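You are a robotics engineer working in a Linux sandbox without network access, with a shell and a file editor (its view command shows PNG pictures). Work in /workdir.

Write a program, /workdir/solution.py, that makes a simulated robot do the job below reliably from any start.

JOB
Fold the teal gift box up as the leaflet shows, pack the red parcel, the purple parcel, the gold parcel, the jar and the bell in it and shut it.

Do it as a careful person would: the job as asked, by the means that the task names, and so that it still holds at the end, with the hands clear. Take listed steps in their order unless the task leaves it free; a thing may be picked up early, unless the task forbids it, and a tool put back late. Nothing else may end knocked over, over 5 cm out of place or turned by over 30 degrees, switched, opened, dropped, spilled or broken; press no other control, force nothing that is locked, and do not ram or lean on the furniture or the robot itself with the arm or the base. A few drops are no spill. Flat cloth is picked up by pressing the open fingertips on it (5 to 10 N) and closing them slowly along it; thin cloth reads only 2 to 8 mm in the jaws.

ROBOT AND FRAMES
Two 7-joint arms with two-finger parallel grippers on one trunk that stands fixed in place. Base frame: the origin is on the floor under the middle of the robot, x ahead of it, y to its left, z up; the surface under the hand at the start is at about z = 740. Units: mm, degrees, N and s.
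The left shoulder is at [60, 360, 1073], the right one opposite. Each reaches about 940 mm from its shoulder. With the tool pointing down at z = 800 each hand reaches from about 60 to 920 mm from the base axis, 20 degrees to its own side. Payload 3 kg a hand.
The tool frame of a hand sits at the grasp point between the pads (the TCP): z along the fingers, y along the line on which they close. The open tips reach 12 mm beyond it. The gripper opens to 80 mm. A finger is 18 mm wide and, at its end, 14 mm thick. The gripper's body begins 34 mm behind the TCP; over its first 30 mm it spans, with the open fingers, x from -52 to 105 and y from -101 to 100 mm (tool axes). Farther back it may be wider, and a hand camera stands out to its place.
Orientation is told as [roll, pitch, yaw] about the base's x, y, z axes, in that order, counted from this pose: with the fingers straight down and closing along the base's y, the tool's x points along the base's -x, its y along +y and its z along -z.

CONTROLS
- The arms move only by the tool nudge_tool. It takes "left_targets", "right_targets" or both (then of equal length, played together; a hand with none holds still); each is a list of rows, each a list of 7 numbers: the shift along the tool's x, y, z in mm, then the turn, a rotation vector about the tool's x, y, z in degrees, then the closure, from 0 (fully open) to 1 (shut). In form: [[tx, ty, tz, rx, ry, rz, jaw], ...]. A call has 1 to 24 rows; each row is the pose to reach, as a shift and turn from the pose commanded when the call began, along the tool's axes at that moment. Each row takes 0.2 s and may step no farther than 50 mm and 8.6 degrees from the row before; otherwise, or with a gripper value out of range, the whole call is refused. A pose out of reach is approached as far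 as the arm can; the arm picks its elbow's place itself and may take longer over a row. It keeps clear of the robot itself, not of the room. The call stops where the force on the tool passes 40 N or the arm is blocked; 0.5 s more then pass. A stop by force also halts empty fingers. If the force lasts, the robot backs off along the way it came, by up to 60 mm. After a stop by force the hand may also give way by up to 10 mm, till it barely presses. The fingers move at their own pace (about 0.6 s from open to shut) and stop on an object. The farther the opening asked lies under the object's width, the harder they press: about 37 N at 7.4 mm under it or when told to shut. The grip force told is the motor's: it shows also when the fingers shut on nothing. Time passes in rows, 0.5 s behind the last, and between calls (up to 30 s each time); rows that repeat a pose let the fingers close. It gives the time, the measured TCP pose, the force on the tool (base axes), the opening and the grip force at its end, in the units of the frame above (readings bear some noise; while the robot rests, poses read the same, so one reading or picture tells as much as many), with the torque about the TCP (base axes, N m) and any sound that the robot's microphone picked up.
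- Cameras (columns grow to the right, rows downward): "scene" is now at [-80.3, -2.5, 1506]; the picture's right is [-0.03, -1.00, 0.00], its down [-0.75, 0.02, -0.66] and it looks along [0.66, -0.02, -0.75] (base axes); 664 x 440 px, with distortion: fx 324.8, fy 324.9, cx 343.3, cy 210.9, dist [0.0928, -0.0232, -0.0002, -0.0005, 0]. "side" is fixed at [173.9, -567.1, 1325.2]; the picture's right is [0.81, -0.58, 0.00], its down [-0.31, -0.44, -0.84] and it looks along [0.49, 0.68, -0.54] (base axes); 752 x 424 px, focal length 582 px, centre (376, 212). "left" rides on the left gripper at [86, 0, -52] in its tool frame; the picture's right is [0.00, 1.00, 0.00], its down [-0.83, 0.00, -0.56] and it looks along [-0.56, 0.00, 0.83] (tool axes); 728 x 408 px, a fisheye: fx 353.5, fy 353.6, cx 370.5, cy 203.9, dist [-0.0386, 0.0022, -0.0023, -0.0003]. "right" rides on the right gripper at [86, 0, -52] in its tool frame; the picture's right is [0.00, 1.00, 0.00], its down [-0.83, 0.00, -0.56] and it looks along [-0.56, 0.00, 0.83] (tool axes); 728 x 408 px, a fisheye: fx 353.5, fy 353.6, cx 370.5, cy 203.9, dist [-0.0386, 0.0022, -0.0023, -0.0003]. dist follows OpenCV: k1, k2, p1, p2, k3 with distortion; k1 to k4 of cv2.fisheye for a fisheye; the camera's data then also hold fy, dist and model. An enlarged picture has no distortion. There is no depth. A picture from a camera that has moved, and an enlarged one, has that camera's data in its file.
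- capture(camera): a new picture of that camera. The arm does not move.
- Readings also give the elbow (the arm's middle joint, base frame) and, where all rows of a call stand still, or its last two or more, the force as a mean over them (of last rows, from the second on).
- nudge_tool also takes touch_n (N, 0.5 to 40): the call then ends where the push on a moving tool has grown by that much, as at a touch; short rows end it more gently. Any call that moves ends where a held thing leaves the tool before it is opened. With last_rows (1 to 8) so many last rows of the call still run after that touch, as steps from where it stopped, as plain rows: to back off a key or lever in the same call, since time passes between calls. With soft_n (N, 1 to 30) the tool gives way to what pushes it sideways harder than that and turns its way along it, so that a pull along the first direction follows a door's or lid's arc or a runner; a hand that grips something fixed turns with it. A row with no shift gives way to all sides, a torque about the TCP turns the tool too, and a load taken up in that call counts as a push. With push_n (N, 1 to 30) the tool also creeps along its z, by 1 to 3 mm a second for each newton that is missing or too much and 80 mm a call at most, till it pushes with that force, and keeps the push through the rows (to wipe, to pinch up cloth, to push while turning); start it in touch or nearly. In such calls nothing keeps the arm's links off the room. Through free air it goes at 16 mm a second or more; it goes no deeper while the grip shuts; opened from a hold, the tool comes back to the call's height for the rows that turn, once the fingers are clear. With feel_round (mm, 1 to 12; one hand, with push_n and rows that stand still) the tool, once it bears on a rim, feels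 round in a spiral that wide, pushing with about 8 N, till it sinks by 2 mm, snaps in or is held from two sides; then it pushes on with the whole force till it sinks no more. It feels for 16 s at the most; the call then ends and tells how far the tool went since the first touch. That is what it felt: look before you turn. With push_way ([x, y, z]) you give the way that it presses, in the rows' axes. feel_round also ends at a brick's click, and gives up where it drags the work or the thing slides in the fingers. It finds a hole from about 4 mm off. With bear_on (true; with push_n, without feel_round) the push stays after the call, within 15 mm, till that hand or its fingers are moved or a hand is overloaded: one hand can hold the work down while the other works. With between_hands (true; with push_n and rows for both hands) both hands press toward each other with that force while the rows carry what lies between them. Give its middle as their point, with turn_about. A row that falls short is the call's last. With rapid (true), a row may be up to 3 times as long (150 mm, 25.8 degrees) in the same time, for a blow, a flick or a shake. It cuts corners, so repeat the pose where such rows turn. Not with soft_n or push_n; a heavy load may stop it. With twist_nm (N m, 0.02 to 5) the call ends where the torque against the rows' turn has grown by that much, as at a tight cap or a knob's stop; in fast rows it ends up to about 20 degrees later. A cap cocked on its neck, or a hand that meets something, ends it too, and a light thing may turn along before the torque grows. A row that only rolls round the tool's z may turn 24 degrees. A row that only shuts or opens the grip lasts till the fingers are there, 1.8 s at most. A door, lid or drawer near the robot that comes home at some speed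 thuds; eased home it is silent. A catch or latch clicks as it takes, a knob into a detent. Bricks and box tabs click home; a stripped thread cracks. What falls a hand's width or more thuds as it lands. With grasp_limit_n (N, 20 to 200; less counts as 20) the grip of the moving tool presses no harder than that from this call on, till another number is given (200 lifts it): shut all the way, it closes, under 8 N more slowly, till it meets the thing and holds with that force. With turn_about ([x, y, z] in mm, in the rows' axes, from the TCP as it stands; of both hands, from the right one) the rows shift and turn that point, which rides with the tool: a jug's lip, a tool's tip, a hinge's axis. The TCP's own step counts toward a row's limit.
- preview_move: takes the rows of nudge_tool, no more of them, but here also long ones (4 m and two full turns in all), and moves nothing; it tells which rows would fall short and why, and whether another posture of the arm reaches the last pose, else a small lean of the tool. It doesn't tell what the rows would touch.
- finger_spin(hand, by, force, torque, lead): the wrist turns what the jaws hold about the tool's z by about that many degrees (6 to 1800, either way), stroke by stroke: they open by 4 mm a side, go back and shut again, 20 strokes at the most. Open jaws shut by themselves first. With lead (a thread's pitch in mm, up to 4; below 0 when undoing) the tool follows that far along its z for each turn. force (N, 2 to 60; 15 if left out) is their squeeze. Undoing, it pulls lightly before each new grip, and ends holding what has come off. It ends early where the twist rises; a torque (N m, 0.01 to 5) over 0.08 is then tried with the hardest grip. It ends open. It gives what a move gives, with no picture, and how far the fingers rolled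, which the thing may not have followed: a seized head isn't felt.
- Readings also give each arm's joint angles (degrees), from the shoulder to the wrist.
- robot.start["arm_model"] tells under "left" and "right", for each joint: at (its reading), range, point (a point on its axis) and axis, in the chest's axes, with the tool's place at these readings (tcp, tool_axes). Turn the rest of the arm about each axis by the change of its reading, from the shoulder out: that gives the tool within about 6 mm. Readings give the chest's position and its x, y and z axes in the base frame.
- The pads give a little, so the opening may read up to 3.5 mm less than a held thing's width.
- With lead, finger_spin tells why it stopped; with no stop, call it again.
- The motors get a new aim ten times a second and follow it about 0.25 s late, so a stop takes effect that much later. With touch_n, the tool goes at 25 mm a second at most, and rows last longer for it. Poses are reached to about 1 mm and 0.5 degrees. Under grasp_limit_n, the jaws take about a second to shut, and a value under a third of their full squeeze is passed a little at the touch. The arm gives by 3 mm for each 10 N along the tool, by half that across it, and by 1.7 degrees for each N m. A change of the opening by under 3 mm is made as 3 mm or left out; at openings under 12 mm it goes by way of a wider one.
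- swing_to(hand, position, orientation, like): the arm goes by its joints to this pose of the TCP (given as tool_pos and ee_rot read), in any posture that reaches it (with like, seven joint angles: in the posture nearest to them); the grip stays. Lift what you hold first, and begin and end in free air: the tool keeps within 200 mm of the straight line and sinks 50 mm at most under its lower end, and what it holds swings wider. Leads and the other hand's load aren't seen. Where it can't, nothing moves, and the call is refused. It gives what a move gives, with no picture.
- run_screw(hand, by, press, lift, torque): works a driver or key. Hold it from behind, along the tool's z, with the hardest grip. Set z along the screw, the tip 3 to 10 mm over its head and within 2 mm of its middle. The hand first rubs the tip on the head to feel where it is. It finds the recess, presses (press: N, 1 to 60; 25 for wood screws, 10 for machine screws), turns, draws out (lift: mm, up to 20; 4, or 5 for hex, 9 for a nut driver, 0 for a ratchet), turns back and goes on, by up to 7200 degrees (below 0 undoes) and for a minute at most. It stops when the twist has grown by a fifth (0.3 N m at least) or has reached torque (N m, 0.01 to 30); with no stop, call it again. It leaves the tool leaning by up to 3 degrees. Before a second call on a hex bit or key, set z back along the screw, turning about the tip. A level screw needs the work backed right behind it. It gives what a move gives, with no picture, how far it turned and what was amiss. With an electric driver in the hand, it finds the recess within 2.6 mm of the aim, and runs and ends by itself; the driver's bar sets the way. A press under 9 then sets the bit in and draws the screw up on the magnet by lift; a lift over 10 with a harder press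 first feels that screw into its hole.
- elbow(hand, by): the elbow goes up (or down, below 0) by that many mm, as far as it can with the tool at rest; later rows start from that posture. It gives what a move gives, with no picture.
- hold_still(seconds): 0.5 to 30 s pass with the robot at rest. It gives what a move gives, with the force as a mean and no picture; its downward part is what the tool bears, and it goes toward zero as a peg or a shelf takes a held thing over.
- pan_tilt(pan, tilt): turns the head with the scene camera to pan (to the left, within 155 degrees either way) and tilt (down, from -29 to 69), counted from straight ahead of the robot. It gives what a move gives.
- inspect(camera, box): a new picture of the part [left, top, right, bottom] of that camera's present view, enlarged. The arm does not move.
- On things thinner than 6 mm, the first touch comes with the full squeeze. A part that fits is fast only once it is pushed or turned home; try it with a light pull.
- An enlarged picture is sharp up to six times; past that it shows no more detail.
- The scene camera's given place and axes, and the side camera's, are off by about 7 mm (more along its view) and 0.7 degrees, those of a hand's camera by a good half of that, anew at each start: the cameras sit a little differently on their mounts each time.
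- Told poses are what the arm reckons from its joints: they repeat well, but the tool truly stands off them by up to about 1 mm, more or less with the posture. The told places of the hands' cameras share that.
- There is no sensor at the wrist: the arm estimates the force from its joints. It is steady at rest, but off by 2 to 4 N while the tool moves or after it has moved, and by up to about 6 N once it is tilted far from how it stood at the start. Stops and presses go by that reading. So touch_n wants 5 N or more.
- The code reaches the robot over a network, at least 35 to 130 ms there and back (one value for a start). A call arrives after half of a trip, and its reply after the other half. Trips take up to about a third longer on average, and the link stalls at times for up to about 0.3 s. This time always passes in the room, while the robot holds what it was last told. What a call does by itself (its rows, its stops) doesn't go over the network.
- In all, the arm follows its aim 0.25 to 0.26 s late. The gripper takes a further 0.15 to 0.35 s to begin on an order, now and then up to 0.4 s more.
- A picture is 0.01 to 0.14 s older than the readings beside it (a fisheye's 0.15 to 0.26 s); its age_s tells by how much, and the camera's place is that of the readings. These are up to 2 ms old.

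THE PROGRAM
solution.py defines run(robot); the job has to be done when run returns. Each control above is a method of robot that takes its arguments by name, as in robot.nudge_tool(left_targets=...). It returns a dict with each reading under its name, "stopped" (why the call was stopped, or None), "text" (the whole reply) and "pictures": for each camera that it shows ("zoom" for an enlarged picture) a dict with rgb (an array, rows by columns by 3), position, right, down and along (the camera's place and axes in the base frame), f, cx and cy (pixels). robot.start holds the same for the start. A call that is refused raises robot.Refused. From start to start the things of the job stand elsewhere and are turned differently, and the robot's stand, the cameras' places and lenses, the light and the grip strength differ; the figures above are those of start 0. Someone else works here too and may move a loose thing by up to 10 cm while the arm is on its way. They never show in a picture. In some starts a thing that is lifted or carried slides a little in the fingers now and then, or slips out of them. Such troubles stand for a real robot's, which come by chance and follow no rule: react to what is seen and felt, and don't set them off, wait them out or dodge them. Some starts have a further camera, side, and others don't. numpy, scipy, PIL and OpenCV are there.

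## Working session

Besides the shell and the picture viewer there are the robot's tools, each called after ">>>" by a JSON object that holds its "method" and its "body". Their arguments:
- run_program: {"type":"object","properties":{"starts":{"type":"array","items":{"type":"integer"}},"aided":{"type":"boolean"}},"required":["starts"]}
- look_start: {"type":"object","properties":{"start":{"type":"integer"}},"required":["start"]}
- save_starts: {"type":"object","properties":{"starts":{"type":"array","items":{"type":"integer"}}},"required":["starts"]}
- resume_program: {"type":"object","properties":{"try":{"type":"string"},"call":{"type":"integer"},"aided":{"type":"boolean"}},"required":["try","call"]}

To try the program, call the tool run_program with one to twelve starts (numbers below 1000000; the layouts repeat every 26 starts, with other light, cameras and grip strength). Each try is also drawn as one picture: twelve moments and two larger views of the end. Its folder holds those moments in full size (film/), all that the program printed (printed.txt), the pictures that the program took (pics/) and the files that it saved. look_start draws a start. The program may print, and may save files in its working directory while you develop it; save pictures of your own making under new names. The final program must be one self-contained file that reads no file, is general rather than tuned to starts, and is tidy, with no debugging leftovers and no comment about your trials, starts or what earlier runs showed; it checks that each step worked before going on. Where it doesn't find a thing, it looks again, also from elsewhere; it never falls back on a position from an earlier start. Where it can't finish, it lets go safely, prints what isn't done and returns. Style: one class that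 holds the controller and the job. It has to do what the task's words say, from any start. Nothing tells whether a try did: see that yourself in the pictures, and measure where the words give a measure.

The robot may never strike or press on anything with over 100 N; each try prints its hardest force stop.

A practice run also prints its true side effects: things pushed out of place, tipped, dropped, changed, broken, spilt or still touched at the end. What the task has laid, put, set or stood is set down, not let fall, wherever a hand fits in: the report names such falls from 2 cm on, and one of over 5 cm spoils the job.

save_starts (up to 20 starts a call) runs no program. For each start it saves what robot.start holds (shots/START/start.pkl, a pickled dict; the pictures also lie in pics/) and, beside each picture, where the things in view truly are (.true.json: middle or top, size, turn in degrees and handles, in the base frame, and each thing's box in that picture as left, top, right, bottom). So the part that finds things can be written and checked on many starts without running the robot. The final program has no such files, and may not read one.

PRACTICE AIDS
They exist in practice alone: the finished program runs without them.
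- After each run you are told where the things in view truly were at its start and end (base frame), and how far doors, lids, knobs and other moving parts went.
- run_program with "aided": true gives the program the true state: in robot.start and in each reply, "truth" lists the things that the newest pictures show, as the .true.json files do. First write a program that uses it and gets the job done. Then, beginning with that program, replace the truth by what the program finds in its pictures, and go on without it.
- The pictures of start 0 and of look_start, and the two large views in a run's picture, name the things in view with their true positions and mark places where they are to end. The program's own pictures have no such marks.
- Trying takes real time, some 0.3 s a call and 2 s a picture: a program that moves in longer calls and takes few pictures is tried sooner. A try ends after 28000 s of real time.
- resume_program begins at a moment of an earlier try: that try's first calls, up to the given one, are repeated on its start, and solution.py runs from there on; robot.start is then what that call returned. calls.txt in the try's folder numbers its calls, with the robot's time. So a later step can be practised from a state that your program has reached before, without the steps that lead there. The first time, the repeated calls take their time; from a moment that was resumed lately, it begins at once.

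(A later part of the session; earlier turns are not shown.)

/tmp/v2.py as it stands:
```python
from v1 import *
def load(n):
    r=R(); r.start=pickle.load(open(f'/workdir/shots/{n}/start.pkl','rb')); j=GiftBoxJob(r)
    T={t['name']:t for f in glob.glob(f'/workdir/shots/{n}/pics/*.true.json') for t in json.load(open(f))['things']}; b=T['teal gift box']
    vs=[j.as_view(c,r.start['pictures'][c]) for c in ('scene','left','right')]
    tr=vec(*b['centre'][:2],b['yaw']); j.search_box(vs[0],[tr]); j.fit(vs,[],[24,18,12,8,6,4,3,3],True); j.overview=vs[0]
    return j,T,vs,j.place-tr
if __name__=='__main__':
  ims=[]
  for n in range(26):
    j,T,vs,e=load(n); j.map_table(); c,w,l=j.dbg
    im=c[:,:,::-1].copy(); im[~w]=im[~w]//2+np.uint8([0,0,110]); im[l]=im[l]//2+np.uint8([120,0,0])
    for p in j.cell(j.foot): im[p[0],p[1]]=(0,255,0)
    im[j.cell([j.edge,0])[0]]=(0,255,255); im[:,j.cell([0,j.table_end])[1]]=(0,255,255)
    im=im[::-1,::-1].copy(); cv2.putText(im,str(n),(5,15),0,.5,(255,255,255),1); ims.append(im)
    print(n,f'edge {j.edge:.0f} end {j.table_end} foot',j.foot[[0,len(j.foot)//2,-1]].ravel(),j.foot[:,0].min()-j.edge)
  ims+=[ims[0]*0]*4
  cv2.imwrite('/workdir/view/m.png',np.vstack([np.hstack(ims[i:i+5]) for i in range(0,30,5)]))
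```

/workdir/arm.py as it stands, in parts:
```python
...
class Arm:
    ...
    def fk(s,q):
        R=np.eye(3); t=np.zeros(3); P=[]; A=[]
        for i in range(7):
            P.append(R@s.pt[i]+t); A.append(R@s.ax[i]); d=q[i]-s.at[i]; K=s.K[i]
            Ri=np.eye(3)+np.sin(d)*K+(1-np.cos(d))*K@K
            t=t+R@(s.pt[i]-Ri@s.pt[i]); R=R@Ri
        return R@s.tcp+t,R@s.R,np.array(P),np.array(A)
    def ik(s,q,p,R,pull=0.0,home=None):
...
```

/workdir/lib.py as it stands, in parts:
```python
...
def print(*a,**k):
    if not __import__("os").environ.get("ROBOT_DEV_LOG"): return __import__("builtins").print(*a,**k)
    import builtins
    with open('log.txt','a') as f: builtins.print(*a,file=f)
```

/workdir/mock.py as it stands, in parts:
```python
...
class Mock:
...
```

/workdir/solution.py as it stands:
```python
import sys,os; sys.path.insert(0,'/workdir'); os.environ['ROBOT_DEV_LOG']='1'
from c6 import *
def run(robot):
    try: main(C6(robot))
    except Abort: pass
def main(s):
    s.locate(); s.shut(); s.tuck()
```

```bash
cd /workdir && for r in 044 048; do echo "== $r"; cat runs/${r}_start0/log.txt | sed 's/ j\[[^]]*\]//g; s/  */ /g' | cut -c1-170; done; cat runs/044_start0/solution.py
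```

```text
== 044
 touch [-171.4 0.9] -2.7 F[-4.3 15.1] w50.7 g0.1 t4.4 box[568.0, 123.0, 741.0] y4.0 t0
 sq [-163.5 0.9] -2.9 F[-5.3 22.1] w43.1 g9.8 t7.5 box[571.0, 124.0, 741.0] y4.0 t0
 sq [-163.2 0.9] -2.9 F[-5.7 23.1] w42.8 g18.7 t13.1 box[571.0, 124.0, 741.0] y4.0 t0
 top [-152.5 29. ] 29.9 F[-1.6 22.1] w40.0 g8.1 t16.7 LS=38.1 box[573.0, 123.0, 741.0] y4.0 t0
 back [-174. 11.] -0.3 F[1.5 0.5] w53.8 g0.1 t21.2 LS=16.5 box[576.0, 123.0, 742.0] y5.0 t0
 under [-153.4 3.3] -10.1 F[ 0.9 -0.5] w27.7 g0.0 t23.4 LS=13.4 box[579.0, 125.0, 741.0] y5.0 t0
 shut [-148.2 9.6] -11.2 F[ 2.3 11.9] w16.0 g36.9 t24.8 LS=22.6 box[581.0, 124.0, 741.0] y5.0 t0
 0 [-144.5 34.8] -0.5 F[2.1 4.6] w5.0 g36.5 t26.6 LS=68.0 box[563.0, 120.0, 741.0] y4.0 t0
 turn 26 [-130.2 40. ] 26.2 F[0.6 1. ] w2.2 g37.2 t28.6 LS=112.5 box[546.0, 119.0, 744.0] y4.0 t1
 est [564. 122.7 740. ]
 open [-163. 14.2] 0.1 F[ 0.1 -0.2] w63.3 g0.1 t31.9 LS=60.0 box[557.0, 121.0, 742.0] y4.0 t0
 deep [-122.6 27.5] -0.0 F[ 0.5 -0.1] w2.5 g37.5 t33.7 LS=87.7 box[565.0, 121.0, 747.0] y4.0 t2
#16 carried: l [-121.8 0.1 41. ] F[-0.3 0.8 0.9] w2.5 || box[478.0, 190.0, 748.0] y-90.0 t3
#17 let go: l [-121.9 0. 111. ] F[ 0.4 -0.2 0.2] w39.5 || LS=60.0 box[478.0, 185.0, 742.0] y-90.0 t0
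 touch [170.7 1.2] -2.4 F[ 1.1 10.4] w51.0 g0.0 t49.0 RS=0.9 box[478.0, 185.0, 741.0] y-90.0 t0
 sq [163. 1.3] -2.6 F[ 6.2 22.9] w43.4 g10.5 t52.8 RS=0.1 box[479.0, 187.0, 741.0] y-90.0 t0
 sq [162.8 1.3] -2.6 F[ 6.2 23. ] w42.8 g20.3 t58.4 box[479.0, 187.0, 741.0] y-90.0 t0
 top [152.1 28.2] 29.7 F[ 7.4 22.1] w39.8 g9.9 t61.8 RS=37.6 box[480.0, 189.0, 741.0] y-90.0 t0
 back [174. 12.] 0.2 F[-1.3 0.1] w54.6 g0.0 t66.3 RS=16.1 box[480.0, 192.0, 742.0] y-90.0 t0
 under [153.6 3.5] -9.9 F[-0.5 -1.8] w28.6 g0.0 t68.5 RS=13.6 box[480.0, 195.0, 742.0] y-90.0 t0
 shut [147.9 10.1] -11.1 F[-4.5 10. ] w15.7 g37.2 t69.9 RS=22.9 box[480.0, 198.0, 741.0] y-90.0 t0
 0 [144.6 35.4] -0.4 F[ 0.3 -0.1] w4.8 g36.6 t71.7 RS=69.2 box[481.0, 178.0, 741.0] y-90.0 t0
 turn 24 [130.5 40. ] 23.8 F[ 1.7 -1.7] w2.2 g36.8 t73.7 RS=110.4 box[480.0, 163.0, 744.0] y-90.0 t1
 est [478. 181. 740.]
 open [163.7 14. ] 0.2 F[-1.5 -2.2] w64.1 g0.2 t77.2 RS=59.0 LS=59.3 box[481.0, 173.0, 742.0] y-91.0 t0
 deep [122.9 28. ] 0.1 F[-1.3 -2.8] w2.5 g36.9 t79.0 RS=87.0 box[478.0, 181.0, 748.0] y-90.0 t3
#33 let go: r [121.8 0.2 109.6] F[ 0.6 1.3 -2.5] w39.5 || RS=59.0 box[478.0, 186.0, 742.0] y-90.0 t0
#34 hold: l [-48.7 15.7 16.6] F[ 2.5 -3.6 19.8] w49.6 || box[478.0, 186.0, 741.0] y-90.0 t0
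#35 136: r [108.2 -20.2 38.6] F[ 9.8 -0.7 3.6] w0.0 || RS=137.9 RFE=-5.5 RBE=-5.5 box[478.0, 186.0, 741.0] y-90.0 t0
#36 top: r [101.6 -19.4 31.9] F[16. -3.5 16.2] w0.0 || RS=148.7 RFE=-31.9 RBE=-31.9 box[479.0, 187.0, 741.0] y-90.0 t0
#37 held: r [ 99.8 -19.5 28.3] F[8.3 0.7 8.1] w0.0 || RS=157.9 RFE=-69.1 RBE=-69.0 box[479.0, 187.0, 741.0] y-90.0 t0
#38 rel: r [145.2 -20.6 119.2] F[-0.2 0.1 0.2] w0.0 || RS=86.7 RFE=-33.8 RBE=-33.9 box[479.0, 187.0, 741.0] y-90.0 t0
 stopped: stopped in row 7 (left hand): the force on the tool passed its limit at 40 N (the readings are from after the stop)
#39 ABORT: l [-49.8 16.1 17.2] F[-0.8 0.6 3.4] w49.6 | r [ 180.6 -120.4 47.5] F[ 1.8 -0.5 1.2] w55.7 || RFE=-26.1 RS=78.0 box[480.0, 188.0, 742.0] y-90.0 t0
== 048
#1 136: r [108.2 -19.4 38.1] F[ 9.6 -0.6 3.2] w0.0 || RS=138.0 RFE=-5.6 LS=59.2 RBE=-5.6 box[479.0, 186.0, 741.0] y-90.0 t0
#2 top: r [101.6 -18.8 31. ] F[17.1 -3.9 18.3] w0.0 || RS=149.3 RFE=-33.7 RBE=-33.7 box[479.0, 187.0, 741.0] y-90.0 t0
#3 held: r [ 99.3 -18.9 26.9] F[10.5 -0.4 9.6] w0.0 || RS=159.2 RFE=-73.7 RBE=-73.6 box[479.0, 188.0, 741.0] y-90.0 t0
#4 rel: r [145.3 -20. 118.8] F[-0.7 -1.4 -1.1] w0.0 || RS=94.2 RFE=-41.0 RBE=-41.1 box[479.0, 188.0, 741.0] y-90.0 t0
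#5 115: r [119.1 -66.9 36.3] F[-2.6 -2.5 -0.9] w56.6 || RFE=116.3 RS=91.9 box[479.0, 187.0, 741.0] y-90.0 t0
#6 top g1.3: r [115.3 -44.2 35.1] F[ 0.2 -1.8 -0.7] w14.8 || RFE=161.9 RS=90.6 box[479.0, 187.0, 741.0] y-90.0 t0
#8 rel: r [117. -88.8 95.8] F[-0.8 -0.2 -1.4] w56.0 || RFE=88.0 RS=86.4 box[479.0, 187.0, 741.0] y-90.0 t0
#9 115: r [120.1 66.7 35.5] F[-0.3 1.2 -2.1] w56.0 || RBE=116.3 RS=89.8 box[479.0, 187.0, 741.0] y-90.0 t0
#10 top g0.3: r [115. 44.4 35.5] F[-1.1 3. -2.9] w17.1 || RBE=159.1 RS=88.6 box[479.0, 187.0, 741.0] y-90.0 t0
#12 rel: r [117.8 89.2 94.7] F[-0.5 -0.3 -1.7] w56.0 || RBE=89.0 RS=84.1 box[479.0, 187.0, 741.0] y-90.0 t0
#15 hold: r [48.1 0.5 16.9] F[ 5.3 -4.6 15.1] w49.8 || box[479.0, 187.0, 741.0] y-90.0 t0
#16 136: l [-108.6 -20.7 38.4] F[-9.5 -1.2 7.1] w0.0 || LS=138.5 LFE=-6.2 LBE=-6.2 box[479.0, 188.0, 741.0] y-90.0 t0
#17 top: l [-102.7 -20.7 30.7] F[-17.4 -4.5 21.7] w0.0 || LS=150.6 LFE=-38.6 LBE=-38.6 box[480.0, 187.0, 741.0] y-90.0 t0
#18 held: l [-100.6 -20.5 26.8] F[-10.4 -1. 11.4] w0.0 || LS=159.9 LFE=-76.0 LBE=-75.9 box[480.0, 187.0, 741.0] y-90.0 t0
#19 rel: l [-146. -21.5 117.4] F[0.2 0.2 0.1] w0.0 || LS=94.6 LFE=-42.6 LBE=-42.6 box[480.0, 187.0, 741.0] y-90.0 t0
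#20 115: l [-120.5 66. 34.7] F[0.6 1.1 0.4] w56.0 || LBE=118.8 LS=91.8 LLW=0.9 box[480.0, 187.0, 741.0] y-90.0 t0
#21 top g0.7: l [-116.3 42.9 35.1] F[0.6 2. 0.3] w17.1 || LBE=160.3 LS=87.0 box[480.0, 187.0, 741.0] y-90.0 t0
#23 rel: l [-118.3 87.6 94.3] F[0.7 1. 1.2] w56.3 || LBE=89.3 LS=85.9 box[480.0, 187.0, 741.0] y-90.0 t0
#24 115: l [-119.8 -68.2 34.8] F[-0.3 -0.4 1.7] w56.3 || LFE=113.4 LS=91.3 box[480.0, 187.0, 741.0] y-90.0 t0
#25 top g0.7: l [-115.5 -44.9 34.6] F[-2.3 0.9 -0.4] w16.8 || LFE=158.5 LS=89.7 box[480.0, 187.0, 741.0] y-90.0 t0
#27 rel: l [-117.9 -89.8 94.5] F[0.8 2.7 0.7] w55.7 || LFE=88.2 LS=88.0 box[480.0, 187.0, 741.0] y-90.0 t0
#31 hold: l [-49.4 82.4 16.6] F[-0.1 -4.4 25. ] w79.8 || box[480.0, 187.0, 741.0] y-90.0 t0
#32 96: r [ 32.5 -37.3 99.2] F[ 1.3 -3.5 -0.3] w80.1 || IW=4.6 WT=6.0 FW=90.6 RFE=90.4 box[481.0, 186.0, 741.0] y-90.0 t0
#33 rel: r [ 29.2 -145.3 135.8] F[ 0.7 2.4 -1.5] w80.1 || IW=1.4 WT=1.4 FW=43.7 RFE=88.0 box[481.0, 186.0, 741.0] y-90.0 t0
#35 90: r [ 33.1 -99.7 96.6] F[ 2.3 -2.7 -3.4] w37.0 || IW=5.5 WT=7.0 FW=90.6 RFE=90.4 box[481.0, 187.0, 741.0] y-90.0 t0
#36 over (90, 46, 35, 5, 10): r [ 32.2 -75.2 85.9] F[ 3. -6.9 1.1] w36.7 || IW=12.7 WT=36.1 FW=91.5 RFE=102.9 box[482.0, 187.0, 741.0] y-90.0 t0
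#37 over (90, 70, 36, 12, 10): r [ 31.9 -64.6 69.7] F[ 3.3 -4.6 1.3] w37.0 || WT=58.8 IW=11.8 box[482.0, 187.0, 741.0] y-90.0 t0
#38 over (90, 90, 27, 16, 0): r [ 31.7 -62.3 60. ] F[ 3.6 -4.8 11.7] w37.0 || WT=65.5 IW=20.3 box[482.0, 187.0, 741.0] y-90.0 t0
#39 over (90, 112, 28, 12, 0): r [ 31.3 -62.6 54.7] F[ 7. -8.3 21.5] w37.0 || WT=58.3 IW=44.3 RFE=101.2 RS=85.7 box[482.0, 187.0, 741.0] y-90.0 t0
#40 over (90, 135, 36, 0, 0): r [ 32.5 -58.7 34.9] F[1.5 1. 2.5] w37.5 || IW=40.3 WT=96.1 FW=89.4 RFE=89.6 RS=89.9 LS=89.9 box[482.0, 187.0, 741.0] y-90.0 t0
#42 w28 g3.9: r [ 32.3 -59.7 32.8] F[0.9 0.3 4.5] w28.6 || IW=47.0 WT=97.7 box[482.0, 187.0, 741.0] y-90.0 t0
#43 w20 g11.7: r [ 32.2 -63.2 30.5] F[0.5 2. 4.3] w21.8 || IW=59.5 box[482.0, 187.0, 741.0] y-90.0 t0
#44 w12 g28.6: r [ 32.2 -64.9 30.7] F[-0.2 5.4 8.4] w19.6 || IW=66.2 FW=88.6 WT=93.6 box[482.0, 187.0, 741.0] y-90.0 t0
#45 shut g34.2: r [ 32.1 -65.4 30.7] F[-0.1 4.6 8.4] w18.5 || IW=72.1 WT=89.4 box[482.0, 187.0, 741.0] y-90.0 t0
#46 open: r [ 32. -64.4 33.3] F[0.3 2.2 0.3] w29.7 || IW=67.3 FW=87.4 WT=83.1 box[482.0, 187.0, 741.0] y-90.0 t0
import sys,os; sys.path.insert(0,'/workdir'); os.environ['ROBOT_DEV_LOG']='1'
from c2 import *
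def run(robot):
    try: main(C2(robot))
    except Abort: pass
def main(s):
    s.locate(); first=abs(s.o[0]-568)<3
    s.lift_side('left',-1,-90)
    if not first or s.wd('left')<1: return
    s.drag('left',[V(510,180,0),V(490,195,-30),V(475,205,-60),V(480,190,-90)]); s.let_go('left',-1); s.locate()
    s.go('left',s.at((-200,0,150),s.T(0),50))
    s.lift_side('right',1,90); s.let_go('right',1); s.locate()
    s.press('left',-55,15,0); s.locate()
    s.side('right',1,s.ang('right side'),-20); s.locate()
    s.ear(1,-1); s.locate(); s.ear(1,1); s.locate()
    s.rise('left',70); s.go('left',s.at((-170,0,110),s.T(90),0))
    s.press('right',55,0,180); s.locate()
    s.side('left',-1,s.ang('left side'),-20); s.locate()
    s.ear(-1,1); s.locate(); s.ear(-1,-1); s.locate(); s.look()
    s.rise('right',100); s.sync('right')
    s.move(right=[s.at((120,-150,130),s.T(180),80)],left=[s.at((-80,30,120),s.T(-60),40)]); s.locate()
    s.press('left',-55,40,-60,lean=0,w=40); s.locate()
    s.front(); s.locate(); s.roll(); s.look()
```

```bash
cd /workdir && for r in 050 064 073; do echo "== $r"; cat runs/${r}_start0/log.txt | sed 's/ j\[[^]]*\]//g; s/  */ /g' | cut -c1-190; done
```

```text
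== 050
#3 23 g2.8: r [ 29.4 -63.2 24.9] F[1.6 3.1 6.8] w23.5 || IW=60.6 FW=88.7 WT=97.3 RFE=89.5 RS=90.0 LFE=89.5 RBE=88.6 LS=90.0 LBE=88.9 box[483.0, 188.0, 741.0] y-90.0 t0
[]
#4 lim20 g18.2: r [ 29.7 -65.7 25.1] F[1. 2.6 5.1] w22.7 || IW=62.8 WT=95.9 box[481.0, 188.0, 741.0] y-90.0 t0
[]
#5 lift g17.7: r [ 29.5 -66.2 27.8] F[ 0.1 -0.5 -0.3] w22.4 || IW=63.7 WT=95.2 box[480.0, 188.0, 743.0] y-90.0 t1
[]
#6 t12 g17.3: r [ 29.6 -68.5 26.6] F[0.3 0.6 3.2] w21.0 || IW=64.5 box[481.0, 188.0, 747.0] y-90.0 t5
[]
#7 t-12 g21.2: r [ 28.2 -63.7 28. ] F[ 1. -3. 8.9] w24.6 || IW=72.1 FW=90.6 WT=87.5 RFE=92.3 LFE=92.3 box[482.0, 189.0, 741.0] y-90.0 t0
[]
#8 t12 g16.9: r [ 28.7 -67.7 26.5] F[-0.9 -0.5 4.6] w18.5 || IW=77.3 FW=88.5 WT=86.1 RFE=89.5 LFE=89.5 box[483.0, 188.0, 747.0] y-90.0 t5
[]
#9 t-12 g20.7: r [ 29. -64.3 28.5] F[ 0.4 -2. 7.2] w22.1 || IW=84.2 FW=90.6 WT=79.7 RFE=92.4 LFE=92.4 box[483.0, 189.0, 741.0] y-90.0 t0
[]
#10 t0 g18.3: r [ 28.7 -65.7 26.9] F[-0.1 -3.2 6. ] w16.8 || IW=89.5 FW=89.4 WT=77.5 RFE=89.6 LFE=89.6 box[483.0, 189.0, 741.0] y-90.0 t0
[]
#11 full g36.4: r [ 30.1 -72.3 21.2] F[-0.2 -0.6 -1.7] w9.0 || IW=108.3 WT=72.0 RS=88.8 LS=88.8 box[480.0, 188.0, 742.0] y-90.0 t0
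[]
#12 ease g12.2: r [ 30. -72.3 21.2] F[-0. -1. -1.8] w9.2 || box[480.0, 188.0, 742.0] y-90.0 t0
[]
#13 down g13.2: r [ 29.1 -71.6 19.2] F[ 4.1 -4.5 15.3] w9.5 || IW=100.4 WT=80.1 box[481.0, 189.0, 741.0] y-90.0 t0 heard: click, click
['heard: click, click']
#14 palm g13.1: r [ 25.7 -70.2 18.4] F[ 9.1 -3.6 16.1] w9.5 || IW=95.2 WT=85.4 box[482.0, 194.0, 741.0] y-90.0 t0
[]
#15 12 g0.1: r [ 25.6 -70.5 18.5] F[ 0.7 -0. 6.3] w12.3 || IW=93.1 box[482.0, 193.0, 742.0] y-90.0 t0
[]
#16 open g0.1: r [ 30.1 -72.5 20.9] F[-0.2 -0.9 -3.7] w30.5 || box[481.0, 191.0, 742.0] y-90.0 t0
[]
== 064
#1 pinch: r [ 62.1 -70.8 23.8] F[-0.5 -0.5 -1.4] w9.2 || RFE=89.6 FW=89.5 IW=94.0 WT=86.6 RS=89.0 RBE=88.1 LS=89.0 LBE=88.5 box[481.0, 190.0, 742.0] y-90.0 t0
#2 up: r [ 61.6 -87.2 42.1] F[1.7 0.2 0. ] w9.2 || LLW=0.8 box[466.0, 190.0, 812.0] y-90.0 t41
#4 flap: l [-89.6 190. 262.2] F[ 1.1 -0.7 0. ] w2.5 || box[465.0, 191.0, 812.0] y-90.0 t41
#5 down: l [-89.8 195.9 172.1] F[0.9 3. 1.6] w2.5 | r [ 61.7 -71.4 24.1] F[-0.7 -3.1 3.7] w9.2 || LF=-1.9 L=12.7 box[484.0, 191.0, 743.0] y-90.0 t1
#6 94: l [-89.6 60. 209.6] F[-0.9 1.8 0.5] w2.5 || L=10.4 RBE=89.2 box[485.0, 191.0, 742.0] y-90.0 t0
#8 rest: l [-89.5 182.1 180.5] F[-1.1 1.3 1.8] w2.5 || LF=-0.5 L=2.8 box[485.0, 190.0, 742.0] y-90.0 t0
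#9 turned: l [-89.2 143.4 165. ] F[1.7 1.5 2.4] w2.5 || LF=106.4 L=5.4 box[485.0, 190.0, 741.0] y-90.0 t0
#11 back: l [-89.7 185.6 163.1] F[-0.2 1.8 1.4] w2.5 || LF=62.0 L=1.9 box[485.0, 190.0, 741.0] y-90.0 t0
#12 off: r [ 62.4 -70.7 92.3] F[-1.2 -0.5 -2. ] w40.3 || WT=85.8 IW=93.3 box[484.0, 191.0, 742.0] y-90.0 t0
#14 pinched: r [145.4 159.9 100.5] F[-1.6 2. -2.3] w2.5 || L=1.1 BW=47.4 box[483.0, 191.0, 742.0] y-90.0 t0
#15 turned: r [116.1 139. 119.3] F[0.1 0.5 0.7] w2.5 || RLW=93.0 box[484.0, 191.0, 742.0] y-90.0 t0
#17 rest: l [-90.1 184.6 163.2] F[-2.3 1.3 0.5] w2.5 | r [133.5 142.9 116.2] F[ 2.6 0.8 -0.3] w2.5 || RLW=53.2 L=2.0 BW=46.4 box[482.0, 192.0, 742.0] y-90.0 t0
#18 rel: l [-230.2 150.3 259.7] F[ 0.1 0.2 -0.9] w69.7 | r [134. 142.9 115.3] F[ 0.2 0.7 -0.9] w2.5 || LF=59.6 box[481.0, 191.0, 741.0] y-90.0 t0
#19 pinched: l [-143.7 159.7 100.3] F[ 0.4 -0.3 1.2] w2.5 || LLW=-0.2 L=3.2 BW=45.4 box[481.0, 191.0, 742.0] y-90.0 t0
#20 turned: l [-115.1 138.9 118.7] F[-0.5 0.7 -0.2] w2.5 || LLW=93.1 L=2.3 BW=46.2 box[481.0, 191.0, 742.0] y-90.0 t0
#22 rel: l [-250.5 100.1 280.2] F[-0.2 1.4 0.7] w70.0 | r [133.8 142.9 115.3] F[0.4 1.2 0.3] w2.5 || LLW=51.7 box[481.0, 191.0, 741.0] y-90.0 t0
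#23 rel: l [-250.3 100.4 279.8] F[-0.5 2.2 1.8] w70.0 | r [165.6 120.5 139.7] F[-0.1 2.1 -1. ] w29.7 || RLW=51.6 L=0.4 BW=39.7 box[481.0, 191.0, 741.0] y-90.0 t0
#26 red parcel g9.1: r [292.7 18.6 31.5] F[ 0.9 2.4 -1.5] w48.2 || box[481.0, 191.0, 741.0] y-90.0 t0
#27 red parcel g8.9: r [293.3 17.9 101.6] F[ 0.8 0.1 -2.8] w48.2 || box[481.0, 191.0, 741.0] y-90.0 t0
#29 down g9.8: r [-71.5 6.7 34.6] F[-0.3 -1.6 0.8] w48.2 || box[481.0, 191.0, 741.0] y-90.0 t0
#30 put: r [249.6 -10.5 124.5] F[ 1.3 0.7 -1.9] w55.2 || box[481.0, 191.0, 741.0] y-90.0 t0
 red[-71. 7. 20.]y90 pur[291. 137. 17.]y173 gol[398. 227. 17.]y145 jar[391. 70. 16.]y97 bel[260. 244. 17.]y90
#32 purple parcel g10.8: r [291.8 136.7 32.5] F[-1.1 -1.1 -1.4] w48.2 || box[481.0, 191.0, 741.0] y-90.0 t0
#33 purple parcel g10.1: r [292. 136. 102.3] F[-1.9 -0.8 -2.3] w48.2 || box[481.0, 191.0, 741.0] y-90.0 t0
#35 down g10.1: r [-4.3 6. 35.5] F[-0.8 -1.7 0.6] w48.2 || box[481.0, 191.0, 741.0] y-90.0 t0
#36 put: r [249.8 -10.3 124.8] F[-1.3 1.1 -1.7] w55.2 || box[481.0, 192.0, 741.0] y-90.0 t0
 red[-70. 7. 20.]y90 pur[-3. 6. 20.]y90 gol[399. 227. 17.]y145 jar[392. 70. 16.]y97 bel[261. 244. 17.]y90
#38 gold parcel g10.1: r [398.9 226. 32.8] F[-0.2 0.1 -0.2] w48.2 || box[481.0, 192.0, 741.0] y-90.0 t0
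 stopped: stopped in row 3 (right hand): the held thing left the tool
#39 ABORT: l [-329.1 60.6 259.8] F[-0.6 0.1 1.4] w80.1 | r [399.4 225.8 102.6] F[-0.6 -1.1 -3. ] w45.6 || box[481.0, 192.0, 741.0] y-90.0 t0
#41 gold parcel g9.6: r [397.8 224.8 31.5] F[-0.8 -0.1 -2.7] w48.2 || box[481.0, 192.0, 741.0] y-90.0 t0
#42 gold parcel g9.9: r [397.8 225.1 101. ] F[-0.8 0.6 -1.9] w48.2 || box[481.0, 192.0, 741.0] y-90.0 t0
#44 pushed g9.2: r [35.5 7.8 40.2] F[ 4.8 -2.2 4. ] w48.2 || box[481.0, 192.0, 741.0] y-90.0 t0
#46 down g9.8: r [70.5 6.8 37.9] F[-1. -2.4 3.4] w48.2 || box[481.0, 192.0, 741.0] y-90.0 t0
#47 put: r [250.3 -9.3 124.1] F[-1.9 -0.2 -1.9] w55.2 || box[481.0, 192.0, 741.0] y-90.0 t0
 red[-78. 7. 20.]y90 pur[-28. 6. 20.]y90 gol[71. 6. 20.]y90 jar[392. 70. 16.]y97 bel[261. 244. 17.]y90
#49 jar g14.2: r [392.2 70. 28.7] F[-0.2 0. -2.2] w39.8 || box[481.0, 192.0, 741.0] y-90.0 t0
#50 jar g14.3: r [392. 70.1 99.3] F[ 0.9 -0.3 -3.3] w39.8 || box[481.0, 192.0, 741.0] y-90.0 t0
#52 down g14.0: r [ 22. -18.3 32.1] F[-1.2 0.6 -1.3] w39.8 || box[481.0, 192.0, 741.0] y-90.0 t0
#53 put: r [250.2 -10.4 122.2] F[-0.7 -0.7 -3.4] w45.9 || box[481.0, 192.0, 741.0] y-90.0 t0
 red[-78. 7. 20.]y90 pur[-28. 6. 20.]y90 gol[71. 6. 20.]y90 jar[ 22. -19. 19.]y97 bel[261. 244. 17.]y90
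#55 bell g25.5: r [261.1 244.6 37.5] F[-0.9 -0.6 -2.2] w10.6 || box[481.0, 192.0, 741.0] y-90.0 t0
#56 bell g25.7: r [261.3 243.9 106.6] F[ 0.1 -0.6 -4. ] w10.6 || box[481.0, 192.0, 741.0] y-90.0 t0
#58 down g25.5: r [21.8 30.3 40.7] F[ 0.3 -3. -2.6] w10.6 || box[481.0, 192.0, 741.0] y-90.0 t0
#59 put: r [250. -10.2 131.2] F[-0.3 -1.1 -2.7] w18.5 || box[481.0, 192.0, 741.0] y-90.0 t0
 red[-78. 7. 20.]y90 pur[-28. 6. 20.]y90 gol[71. 6. 20.]y90 jar[ 22. -19. 19.]y97 bel[22. 30. 20.]y90
#61 staged: l [-150.4 199.7 260.1] F[ 2. 0.8 -0.9] w80.1 | r [219.7 -69.9 149.7] F[-0.8 1.6 -2.8] w35.6 || box[481.0, 192.0, 741.0] y-90.0 t0
== 073
#1 stop: r [-19.5 -89.2 39.3] F[ 0.1 1.3 -0.7] w79.8 || WT=85.8 FW=89.4 IW=93.3 LS=89.0 RS=89.0 LBE=89.0 LLW=51.7 BW=39.7 LF=59.5 box[481.0, 192.0, 741.0] y-90.0 t0
#2 86: l [-32.5 61.7 204.1] F[-1.1 0.3 0.6] w80.1 | r [-19.4 -88.5 38.9] F[0.7 0.3 0.2] w79.8 || L=5.8 BW=81.8 box[481.0, 192.0, 741.0] y-90.0 t0
#3 130: l [-32.8 -31.4 176.3] F[-0.3 2.1 3.6] w80.1 | r [-19.4 -88.8 39. ] F[ 0.5 -0.4 -0.2] w79.8 || L=39.9 BW=90.6 box[481.0, 192.0, 741.0] y-90.0 t0
#4 off: l [-33. -31.4 176.4] F[-0.9 3.2 2.3] w80.1 | r [241.4 41. 170.6] F[ 1.5 -0. -2.8] w79.8 || RLW=51.5 box[479.0, 192.0, 741.0] y-89.0 t0
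#5 corner: l [-32.5 -32.1 176.3] F[-1.6 2.4 2.4] w80.1 | r [111.1 7.2 120.9] F[-1. 2.5 -2.3] w79.8 || RBE=90.1 box[478.0, 192.0, 741.0] y-89.0 t0
#6 L off: l [-199.5 70.4 229.3] F[0. 0.3 0.8] w80.1 | r [111.4 7.5 121.2] F[0.3 1.9 0.1] w79.8 || L=37.8 box[477.0, 192.0, 741.0] y-90.0 t0
#7 corner: l [-108.9 7.4 119. ] F[-2.6 1.4 1.5] w80.1 | r [111.3 7.1 120.8] F[-0.2 1.6 -2.1] w79.8 || LBE=90.0 box[475.0, 191.0, 741.0] y-90.0 t0
#9 89: l [-85.7 2.9 115.4] F[-3.4 1.4 1.4] w80.1 | r [ 86.9 3.3 116.7] F[ 6. 0.8 -2.8] w80.1 || LLW=92.5 RLW=97.5 box[474.0, 190.0, 741.0] y-90.0 t0
#10 157: l [-109.9 -20. 75.9] F[-1.3 -0.1 4.9] w80.1 | r [111.2 -20.6 75.7] F[ 0.8 1.1 -1.5] w79.8 || RLW=86.7 LLW=86.8 L=64.7 box[469.0, 205.0, 741.0] y-91.0 t0
#11 free: l [-109.8 -20.1 75.7] F[-2.2 0.6 3. ] w80.1 | r [137.3 4.2 132. ] F[-1.8 1.5 -4.3] w79.8 || box[469.0, 205.0, 741.0] y-91.0 t0
#12 hold: l [-96.7 -9.7 75.2] F[-2.3 0.8 2.9] w80.1 | r [ 26.9 -57.3 102.4] F[ 1.8 -0.8 -0.1] w49.8 || L=66.9 box[469.0, 205.0, 741.0] y-91.0 t0
#14 ready: l [15.5 90.7 46. ] F[ 0.5 -1.3 0.6] w80.1 | r [ 27.3 -57.1 101.7] F[ 1.6 0.7 -2.2] w50.1 || box[469.0, 205.0, 741.0] y-91.0 t0
#15 235: l [15.5 89.9 45.9] F[0.5 0.7 0.6] w80.1 | r [ 27.5 -45. 96.8] F[ 2.2 -3.8 -0.3] w50.1 || LF=78.2 box[469.0, 205.0, 741.0] y-91.0 t0
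#16 255: l [15.3 89.4 46.2] F[ 0.9 3.1 -0.1] w80.1 | r [ 27.2 -36.3 92.9] F[ 2.7 -6. 1.2] w50.4 || LF=102.6 box[469.0, 205.0, 741.0] y-91.0 t0
#17 270: l [15.4 89.2 46.3] F[1. 3.3 1.1] w80.1 | r [ 27. -31.9 88.8] F[ 2.8 -7. 3.2] w50.4 || LF=114.8 L=68.5 box[469.0, 205.0, 741.0] y-91.0 t0
#19 164: l [15.3 89.1 46.2] F[0.9 3.2 1. ] w80.1 | r [ 26.7 -34.7 79.4] F[-0.1 -2.6 5.7] w50.7 || LF=113.4 L=73.1 RFE=89.6 box[469.0, 205.0, 741.0] y-91.0 t0
#20 168: l [15.3 89. 46.1] F[0.7 3. 1.1] w80.1 | r [ 26.8 -37.2 71.5] F[ 1.3 -2.1 4. ] w51.5 || LF=111.2 L=78.7 box[469.0, 205.0, 741.0] y-91.0 t0
#21 open: l [15.4 87.5 45.8] F[ 0.4 -0.5 0.3] w80.1 | r [ 27.6 -36. 69.3] F[ 0.8 -0.2 1.3] w79.8 || LF=96.3 box[466.0, 205.0, 741.0] y-91.0 t0
#22 home: l [15.7 88.9 46.1] F[0.8 0.4 1.2] w80.1 | r [ 26.6 -32.1 66.6] F[-0.5 -1.3 5.7] w79.8 || BW=87.7 L=91.9 LF=87.7 RLW=87.4 box[466.0, 205.0, 741.0] y-91.0 t0
#23 held: l [15.6 88.9 46. ] F[0.7 0.6 1.3] w80.1 | r [ 26.6 -32.1 66.4] F[-0.6 -1. 5. ] w79.8 || box[466.0, 205.0, 741.0] y-91.0 t0
#24 R off: l [15.6 88.8 45.7] F[0.8 0.8 0.5] w80.1 | r [ 27.3 -33.2 123.2] F[-1. 0.9 -2.4] w80.1 || box[466.0, 205.0, 741.0] y-91.0 t0
#25 L off: l [ 15.7 119.1 124.1] F[-0.2 -1. 1.2] w80.1 | r [ 27.3 -33.9 122.7] F[-1. 0.6 -1.7] w80.1 || box[466.0, 205.0, 741.0] y-91.0 t0
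#26 end: l [ 15.8 119.1 123.6] F[-0.4 -1.2 1.3] w80.1 | r [ 27.4 -33.9 122.7] F[-0.9 0.7 -1.7] w80.1 || box[466.0, 205.0, 741.0] y-91.0 t0
```

```bash
cd /workdir && cat /tmp/v5.py | head -50; cat > /tmp/lay.py <<'E'
import sys; sys.path.insert(0,'/workdir')
import numpy as np,json,glob,pickle
for n in range(26):
    T={t['name']:t for f in glob.glob(f'/workdir/shots/{n}/pics/*.true.json') for t in json.load(open(f))['things']}; b=T['teal gift box']
    st=pickle.load(open(f'/workdir/shots/{n}/start.pkl','rb'))
    out=f"{n:2d} box {b['centre'][0]:.0f},{b['centre'][1]:.0f},{b['yaw']:.0f} |"
    for k in ('red parcel','purple parcel','gold parcel','jar','bell'):
        t=T[k]; c=np.array(t['centre'][:2]); d=c-(60,-360); r=np.hypot(*d); hd=np.degrees(np.arctan2(d[1],d[0]))
        out+=f" {k[:3]} {c[0]:.0f},{c[1]:.0f}"+(f" r{r:.0f}" if r>770 or r<330 else '')+(f" d{(t['yaw']-hd+90)%180-90:.0f}" if 'parcel' in k and (r>770 or r<330) else '')+';'
    print(out, np.round(st['left_tool_pos']).astype(int),np.round(st['right_tool_pos']).astype(int))
E
python /tmp/lay.py
```

```text
from v2 import *
crops=[]
for n in range(26):
    j,T,vs,e=load(n); v=vs[2]
    for k in ('purple parcel','red parcel'):
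        t=T[k]; tr=vec(*t['centre'][:2],t['yaw'])+e*(1,1,0); px=j.project(v,j.body(k,tr))
        if px.min()<25 or px[:,1].max()>290: continue
        g=j.likeness(v,k); q,sh=j.match_present(k,v,g,[tr]); c=px.mean(0).astype(int); r=65
        cut=lambda im:cv2.resize(im[max(c[1]-r,0):c[1]+r,max(c[0]-r,0):c[0]+r],(260,260))
        im=v['rgb'][:,:,::-1].copy(); gi=cv2.cvtColor(np.uint8(g*127+127),cv2.COLOR_GRAY2BGR)
        cv2.polylines(gi,[cv2.convexHull(np.int32(px))],True,(0,255,0),1); cv2.polylines(gi,[cv2.convexHull(np.int32(j.project(v,j.body(k,q))))],True,(0,0,255),1)
        crops+=[cut(im),cut(gi)]
        if len(crops)<6: print(t['size'])
crops=crops[:18]; cv2.imwrite('/workdir/view/m.png',np.vstack([np.hstack(crops[i:i+6]) for i in range(0,len(crops)//6*6,6)]))
 0 box 568,123,4 | red 501,-100; pur 614,-102; gol 708,-207; jar 551,-200; bel 725,-69; [646 238 988] [ 641 -282 1008]
 1 box 667,306,4 | red 556,25; pur 682,33; gol 867,-4 r882 d4; jar 763,-117; bel 545,-74; [ 540  388 1021] [ 596 -171 1032]
 2 box 532,159,18 | red 470,-79; pur 808,-160 r774 d20; gol 656,-165; jar 466,-269; bel 437,-186; [ 634  207 1051] [ 547 -226 1007]
 3 box 545,219,3 | red 388,-72; pur 519,-70; gol 682,-67; jar 721,-166; bel 488,-191; [506 243 991] [ 489 -217  989]
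 4 box 588,320,-1 | red 481,-34; pur 633,-62; gol 603,37; jar 593,-154; bel 761,-71; [ 491  239 1078] [ 519 -184 1042]
 5 box 567,217,20 | red 529,-145; pur 636,-83; gol 775,-158; jar 431,-193; bel 480,-26; [ 572  190 1049] [ 520 -258  985]
 6 box 618,169,3 | red 604,-206; pur 589,-71; gol 847,-56 r844 d37; jar 496,-165; bel 738,-137; [577 193 975] [ 572 -264 1052]
 7 box 666,207,-28 | red 825,-292; pur 653,-138; gol 894,-152 r860 d63; jar 559,-95; bel 614,-244; [ 636  197 1005] [ 611 -268  982]
 8 box 702,175,4 | red 621,-204; pur 520,-185; gol 752,-160; jar 600,-60; bel 843,-145 r812; [ 591  242 1069] [ 511 -284 1028]
 9 box 598,191,27 | red 555,-41; pur 666,-168; gol 444,-98; jar 757,-212; bel 558,-177; [ 530  272 1048] [ 550 -197 1058]
10 box 603,225,27 | red 748,-289; pur 605,-95; gol 742,-109; jar 483,-126; bel 486,-238; [ 591  222 1068] [ 633 -236  988]
11 box 643,151,8 | red 519,-153; pur 649,-58; gol 903,-130 r874 d-37; jar 765,-83; bel 681,-208; [ 590  276 1044] [ 558 -228  994]
12 box 601,323,14 | red 496,24; pur 595,-87; gol 774,47 r822 d35; jar 817,-78 r808; bel 698,-48; [593 335 979] [ 574 -162 1069]
13 box 402,179,19 | red 299,-54; pur 625,-159; gol 253,-198 r252 d54; jar 460,-80; bel 456,-173; [ 518  149 1019] [ 469 -324 1026]
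14 box 557,154,14 | red 775,-287; pur 591,-122; gol 717,-150; jar 520,-267; bel 820,-150 r788; [ 534  215 1058] [ 552 -303 1062]
15 box 712,212,17 | red 594,-11; pur 690,-199; gol 812,-119 r790 d36; jar 731,-17; bel 603,-94; [ 544  318 1029] [ 540 -241 1035]
16 box 494,215,-5 | red 560,-41; pur 629,-195; gol 670,-65; jar 416,-87; bel 771,-152; [630 215 986] [ 635 -235 1042]
17 box 674,111,7 | red 553,-191; pur 681,-176; gol 566,-303; jar 681,-283; bel 788,-197; [508 123 975] [ 546 -341 1013]
18 box 629,172,28 | red 530,-164; pur 652,-197; gol 758,-132; jar 757,-26 r773; bel 772,-255; [512 236 990] [ 562 -216 1007]
19 box 709,256,23 | red 593,-125; pur 686,-49; gol 787,-179; jar 781,-78 r774; bel 578,6; [ 578  251 1059] [ 612 -205 1024]
20 box 716,222,-1 | red 679,-84; pur 697,-227; gol 885,-185 r843 d-41; jar 613,-191; bel 778,-214; [ 589  175 1070] [ 606 -277 1021]
21 box 656,169,-29 | red 548,-86; pur 646,-215; gol 792,-71 r787 d11; jar 526,-219; bel 684,-89; [524 246 973] [ 448 -253 1071]
22 box 624,137,13 | red 517,-176; pur 592,-138; gol 789,-227; jar 443,-190; bel 695,-138; [ 562  195 1068] [ 583 -319  973]
23 box 633,214,22 | red 582,-161; pur 603,-67; gol 734,-91; jar 815,-199 r772; bel 481,-179; [ 540  232 1023] [ 595 -211 1044]
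24 box 567,182,1 | red 500,-109; pur 672,-56; gol 770,-175; jar 616,-144; bel 605,-213; [ 625  306 1027] [ 574 -233 1003]
25 box 573,236,-13 | red 411,-97; pur 515,-11; gol 564,-154; jar 398,36; bel 708,-40; [ 463  270 1054] [ 569 -204 1035]
```

```bash
cd /workdir && cat > /tmp/reach.py <<'E'
import sys; sys.path.insert(0,'/workdir')
from mock import *
m=Mock(0); a=m.arm['right']
print(np.degrees(a.rng))
t,R,P,A=a.fk(m.q['right']); print(P-t)
for lean in (0,5,10,15,20,25,30,35,45):
    q=m.q['right'].copy(); d=V(np.cos(.3),np.sin(.3),0)
    for r in range(600,1000,4):
        q,e=a.ik(q,V(60,-360,771)+d*r,Rz(17)@Ry(-lean)@R0)
        if e>1: break
    print(lean,r-4,np.degrees(q))
E
python /tmp/reach.py; grep -l preview runs/*/solution.py; grep -h -i "short" runs/*/printed.txt runs/*/log.txt | cut -c1-330 | head -12
```

```text
[[-164.  164.]
 [ -99.   99.]
 [-164.  164.]
 [   6.  174.]
 [-164.  164.]
 [ -33.  179.]
 [-209.  119.]]
[[-580.7  -78.6   65.8]
 [-580.7  -78.6   65.8]
 [-525.   -73.2  376.8]
 [-444.5  -62.1  362.2]
 [ -87.2  -12.3  207. ]
 [ -87.2  -12.3  207. ]
 [  -0.1   -0.   100. ]]
0 800 [17.3 81.6 -0.3 29.3  0.3 68.9  0.1]
5 816 [17.3 84.2 -0.3 25.8  0.3 64.8  0.1]
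10 832 [17.3 82.8 -0.3 29.9  0.3 57.2  0.1]
15 848 [17.3 82.  -0.3 32.9  0.3 49.9  0.1]
20 860 [17.3 83.4 -0.3 32.2  0.3 44.2  0.2]
25 868 [17.3 87.5 -0.3 26.8  0.2 40.6  0.2]
30 880 [17.3 85.5 -0.3 32.7  0.2 31.7  0.2]
35 884 [17.3 90.1 -0.3 26.8  0.2 28.1  0.2]
45 596 [ 18.7  45.7  -1.6 130.8  -0.6 -33.    1.7]
runs/014_start0/solution.py
  SHORT right hand out of reach, approached as far as the arm can: row 8 (row 8: the arm would meet the other arm; short by 10.0 mm and 0.0 degrees)
  SHORT right hand out of reach, approached as far as the arm can: row 1 (row 1: the arm would meet the other arm; short by 4.0 mm and 0.0 degrees)
  SHORT right hand out of reach, approached as far as the arm can: row 1 (row 1: joint 7 at its end (1 is at the shoulder); short by 20.0 mm and 7.0 degrees)
  SHORT left hand out of reach, approached as far as the arm can: row 2 (row 2: joint 7 at its end (1 is at the shoulder); short by 4.0 mm and 4.0 degrees)
  SHORT left hand out of reach, approached as far as the arm can: row 2 (row 2: joint 2, 7 at its end (1 is at the shoulder); short by 4.0 mm and 1.0 degrees)
  SHORT right hand out of reach, approached as far as the arm can: row 1 (row 1: joint 7 at its end (1 is at the shoulder); short by 15.0 mm and 5.0 degrees)
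  SHORT right hand out of reach, approached as far as the arm can: row 1 (row 1: joint 7 at its end (1 is at the shoulder); short by 23.0 mm and 6.0 degrees)
  SHORT right hand out of reach, approached as far as the arm can: row 1 (row 1: joint 7 at its end (1 is at the shoulder); short by 23.0 mm and 6.0 degrees)
  SHORT right hand out of reach, approached as far as the arm can: row 1 (row 1: joint 7 at its end (1 is at the shoulder); short by 27.0 mm and 7.0 degrees)
  SHORT left hand out of reach, approached as far as the arm can: row 1 (row 1: joint 7 at its end (1 is at the shoulder); short by 12.0 mm and 7.0 degrees)
  SHORT right hand out of reach, approached as far as the arm can: row 1 (row 1: joint 7 at its end (1 is at the shoulder); short by 8.0 mm and 0.0 degrees)
  SHORT right hand out of reach, approached as far as the arm can: row 1 (row 1: joint 7 at its end (1 is at the shoulder); short by 15.0 mm and 8.0 degrees)
```

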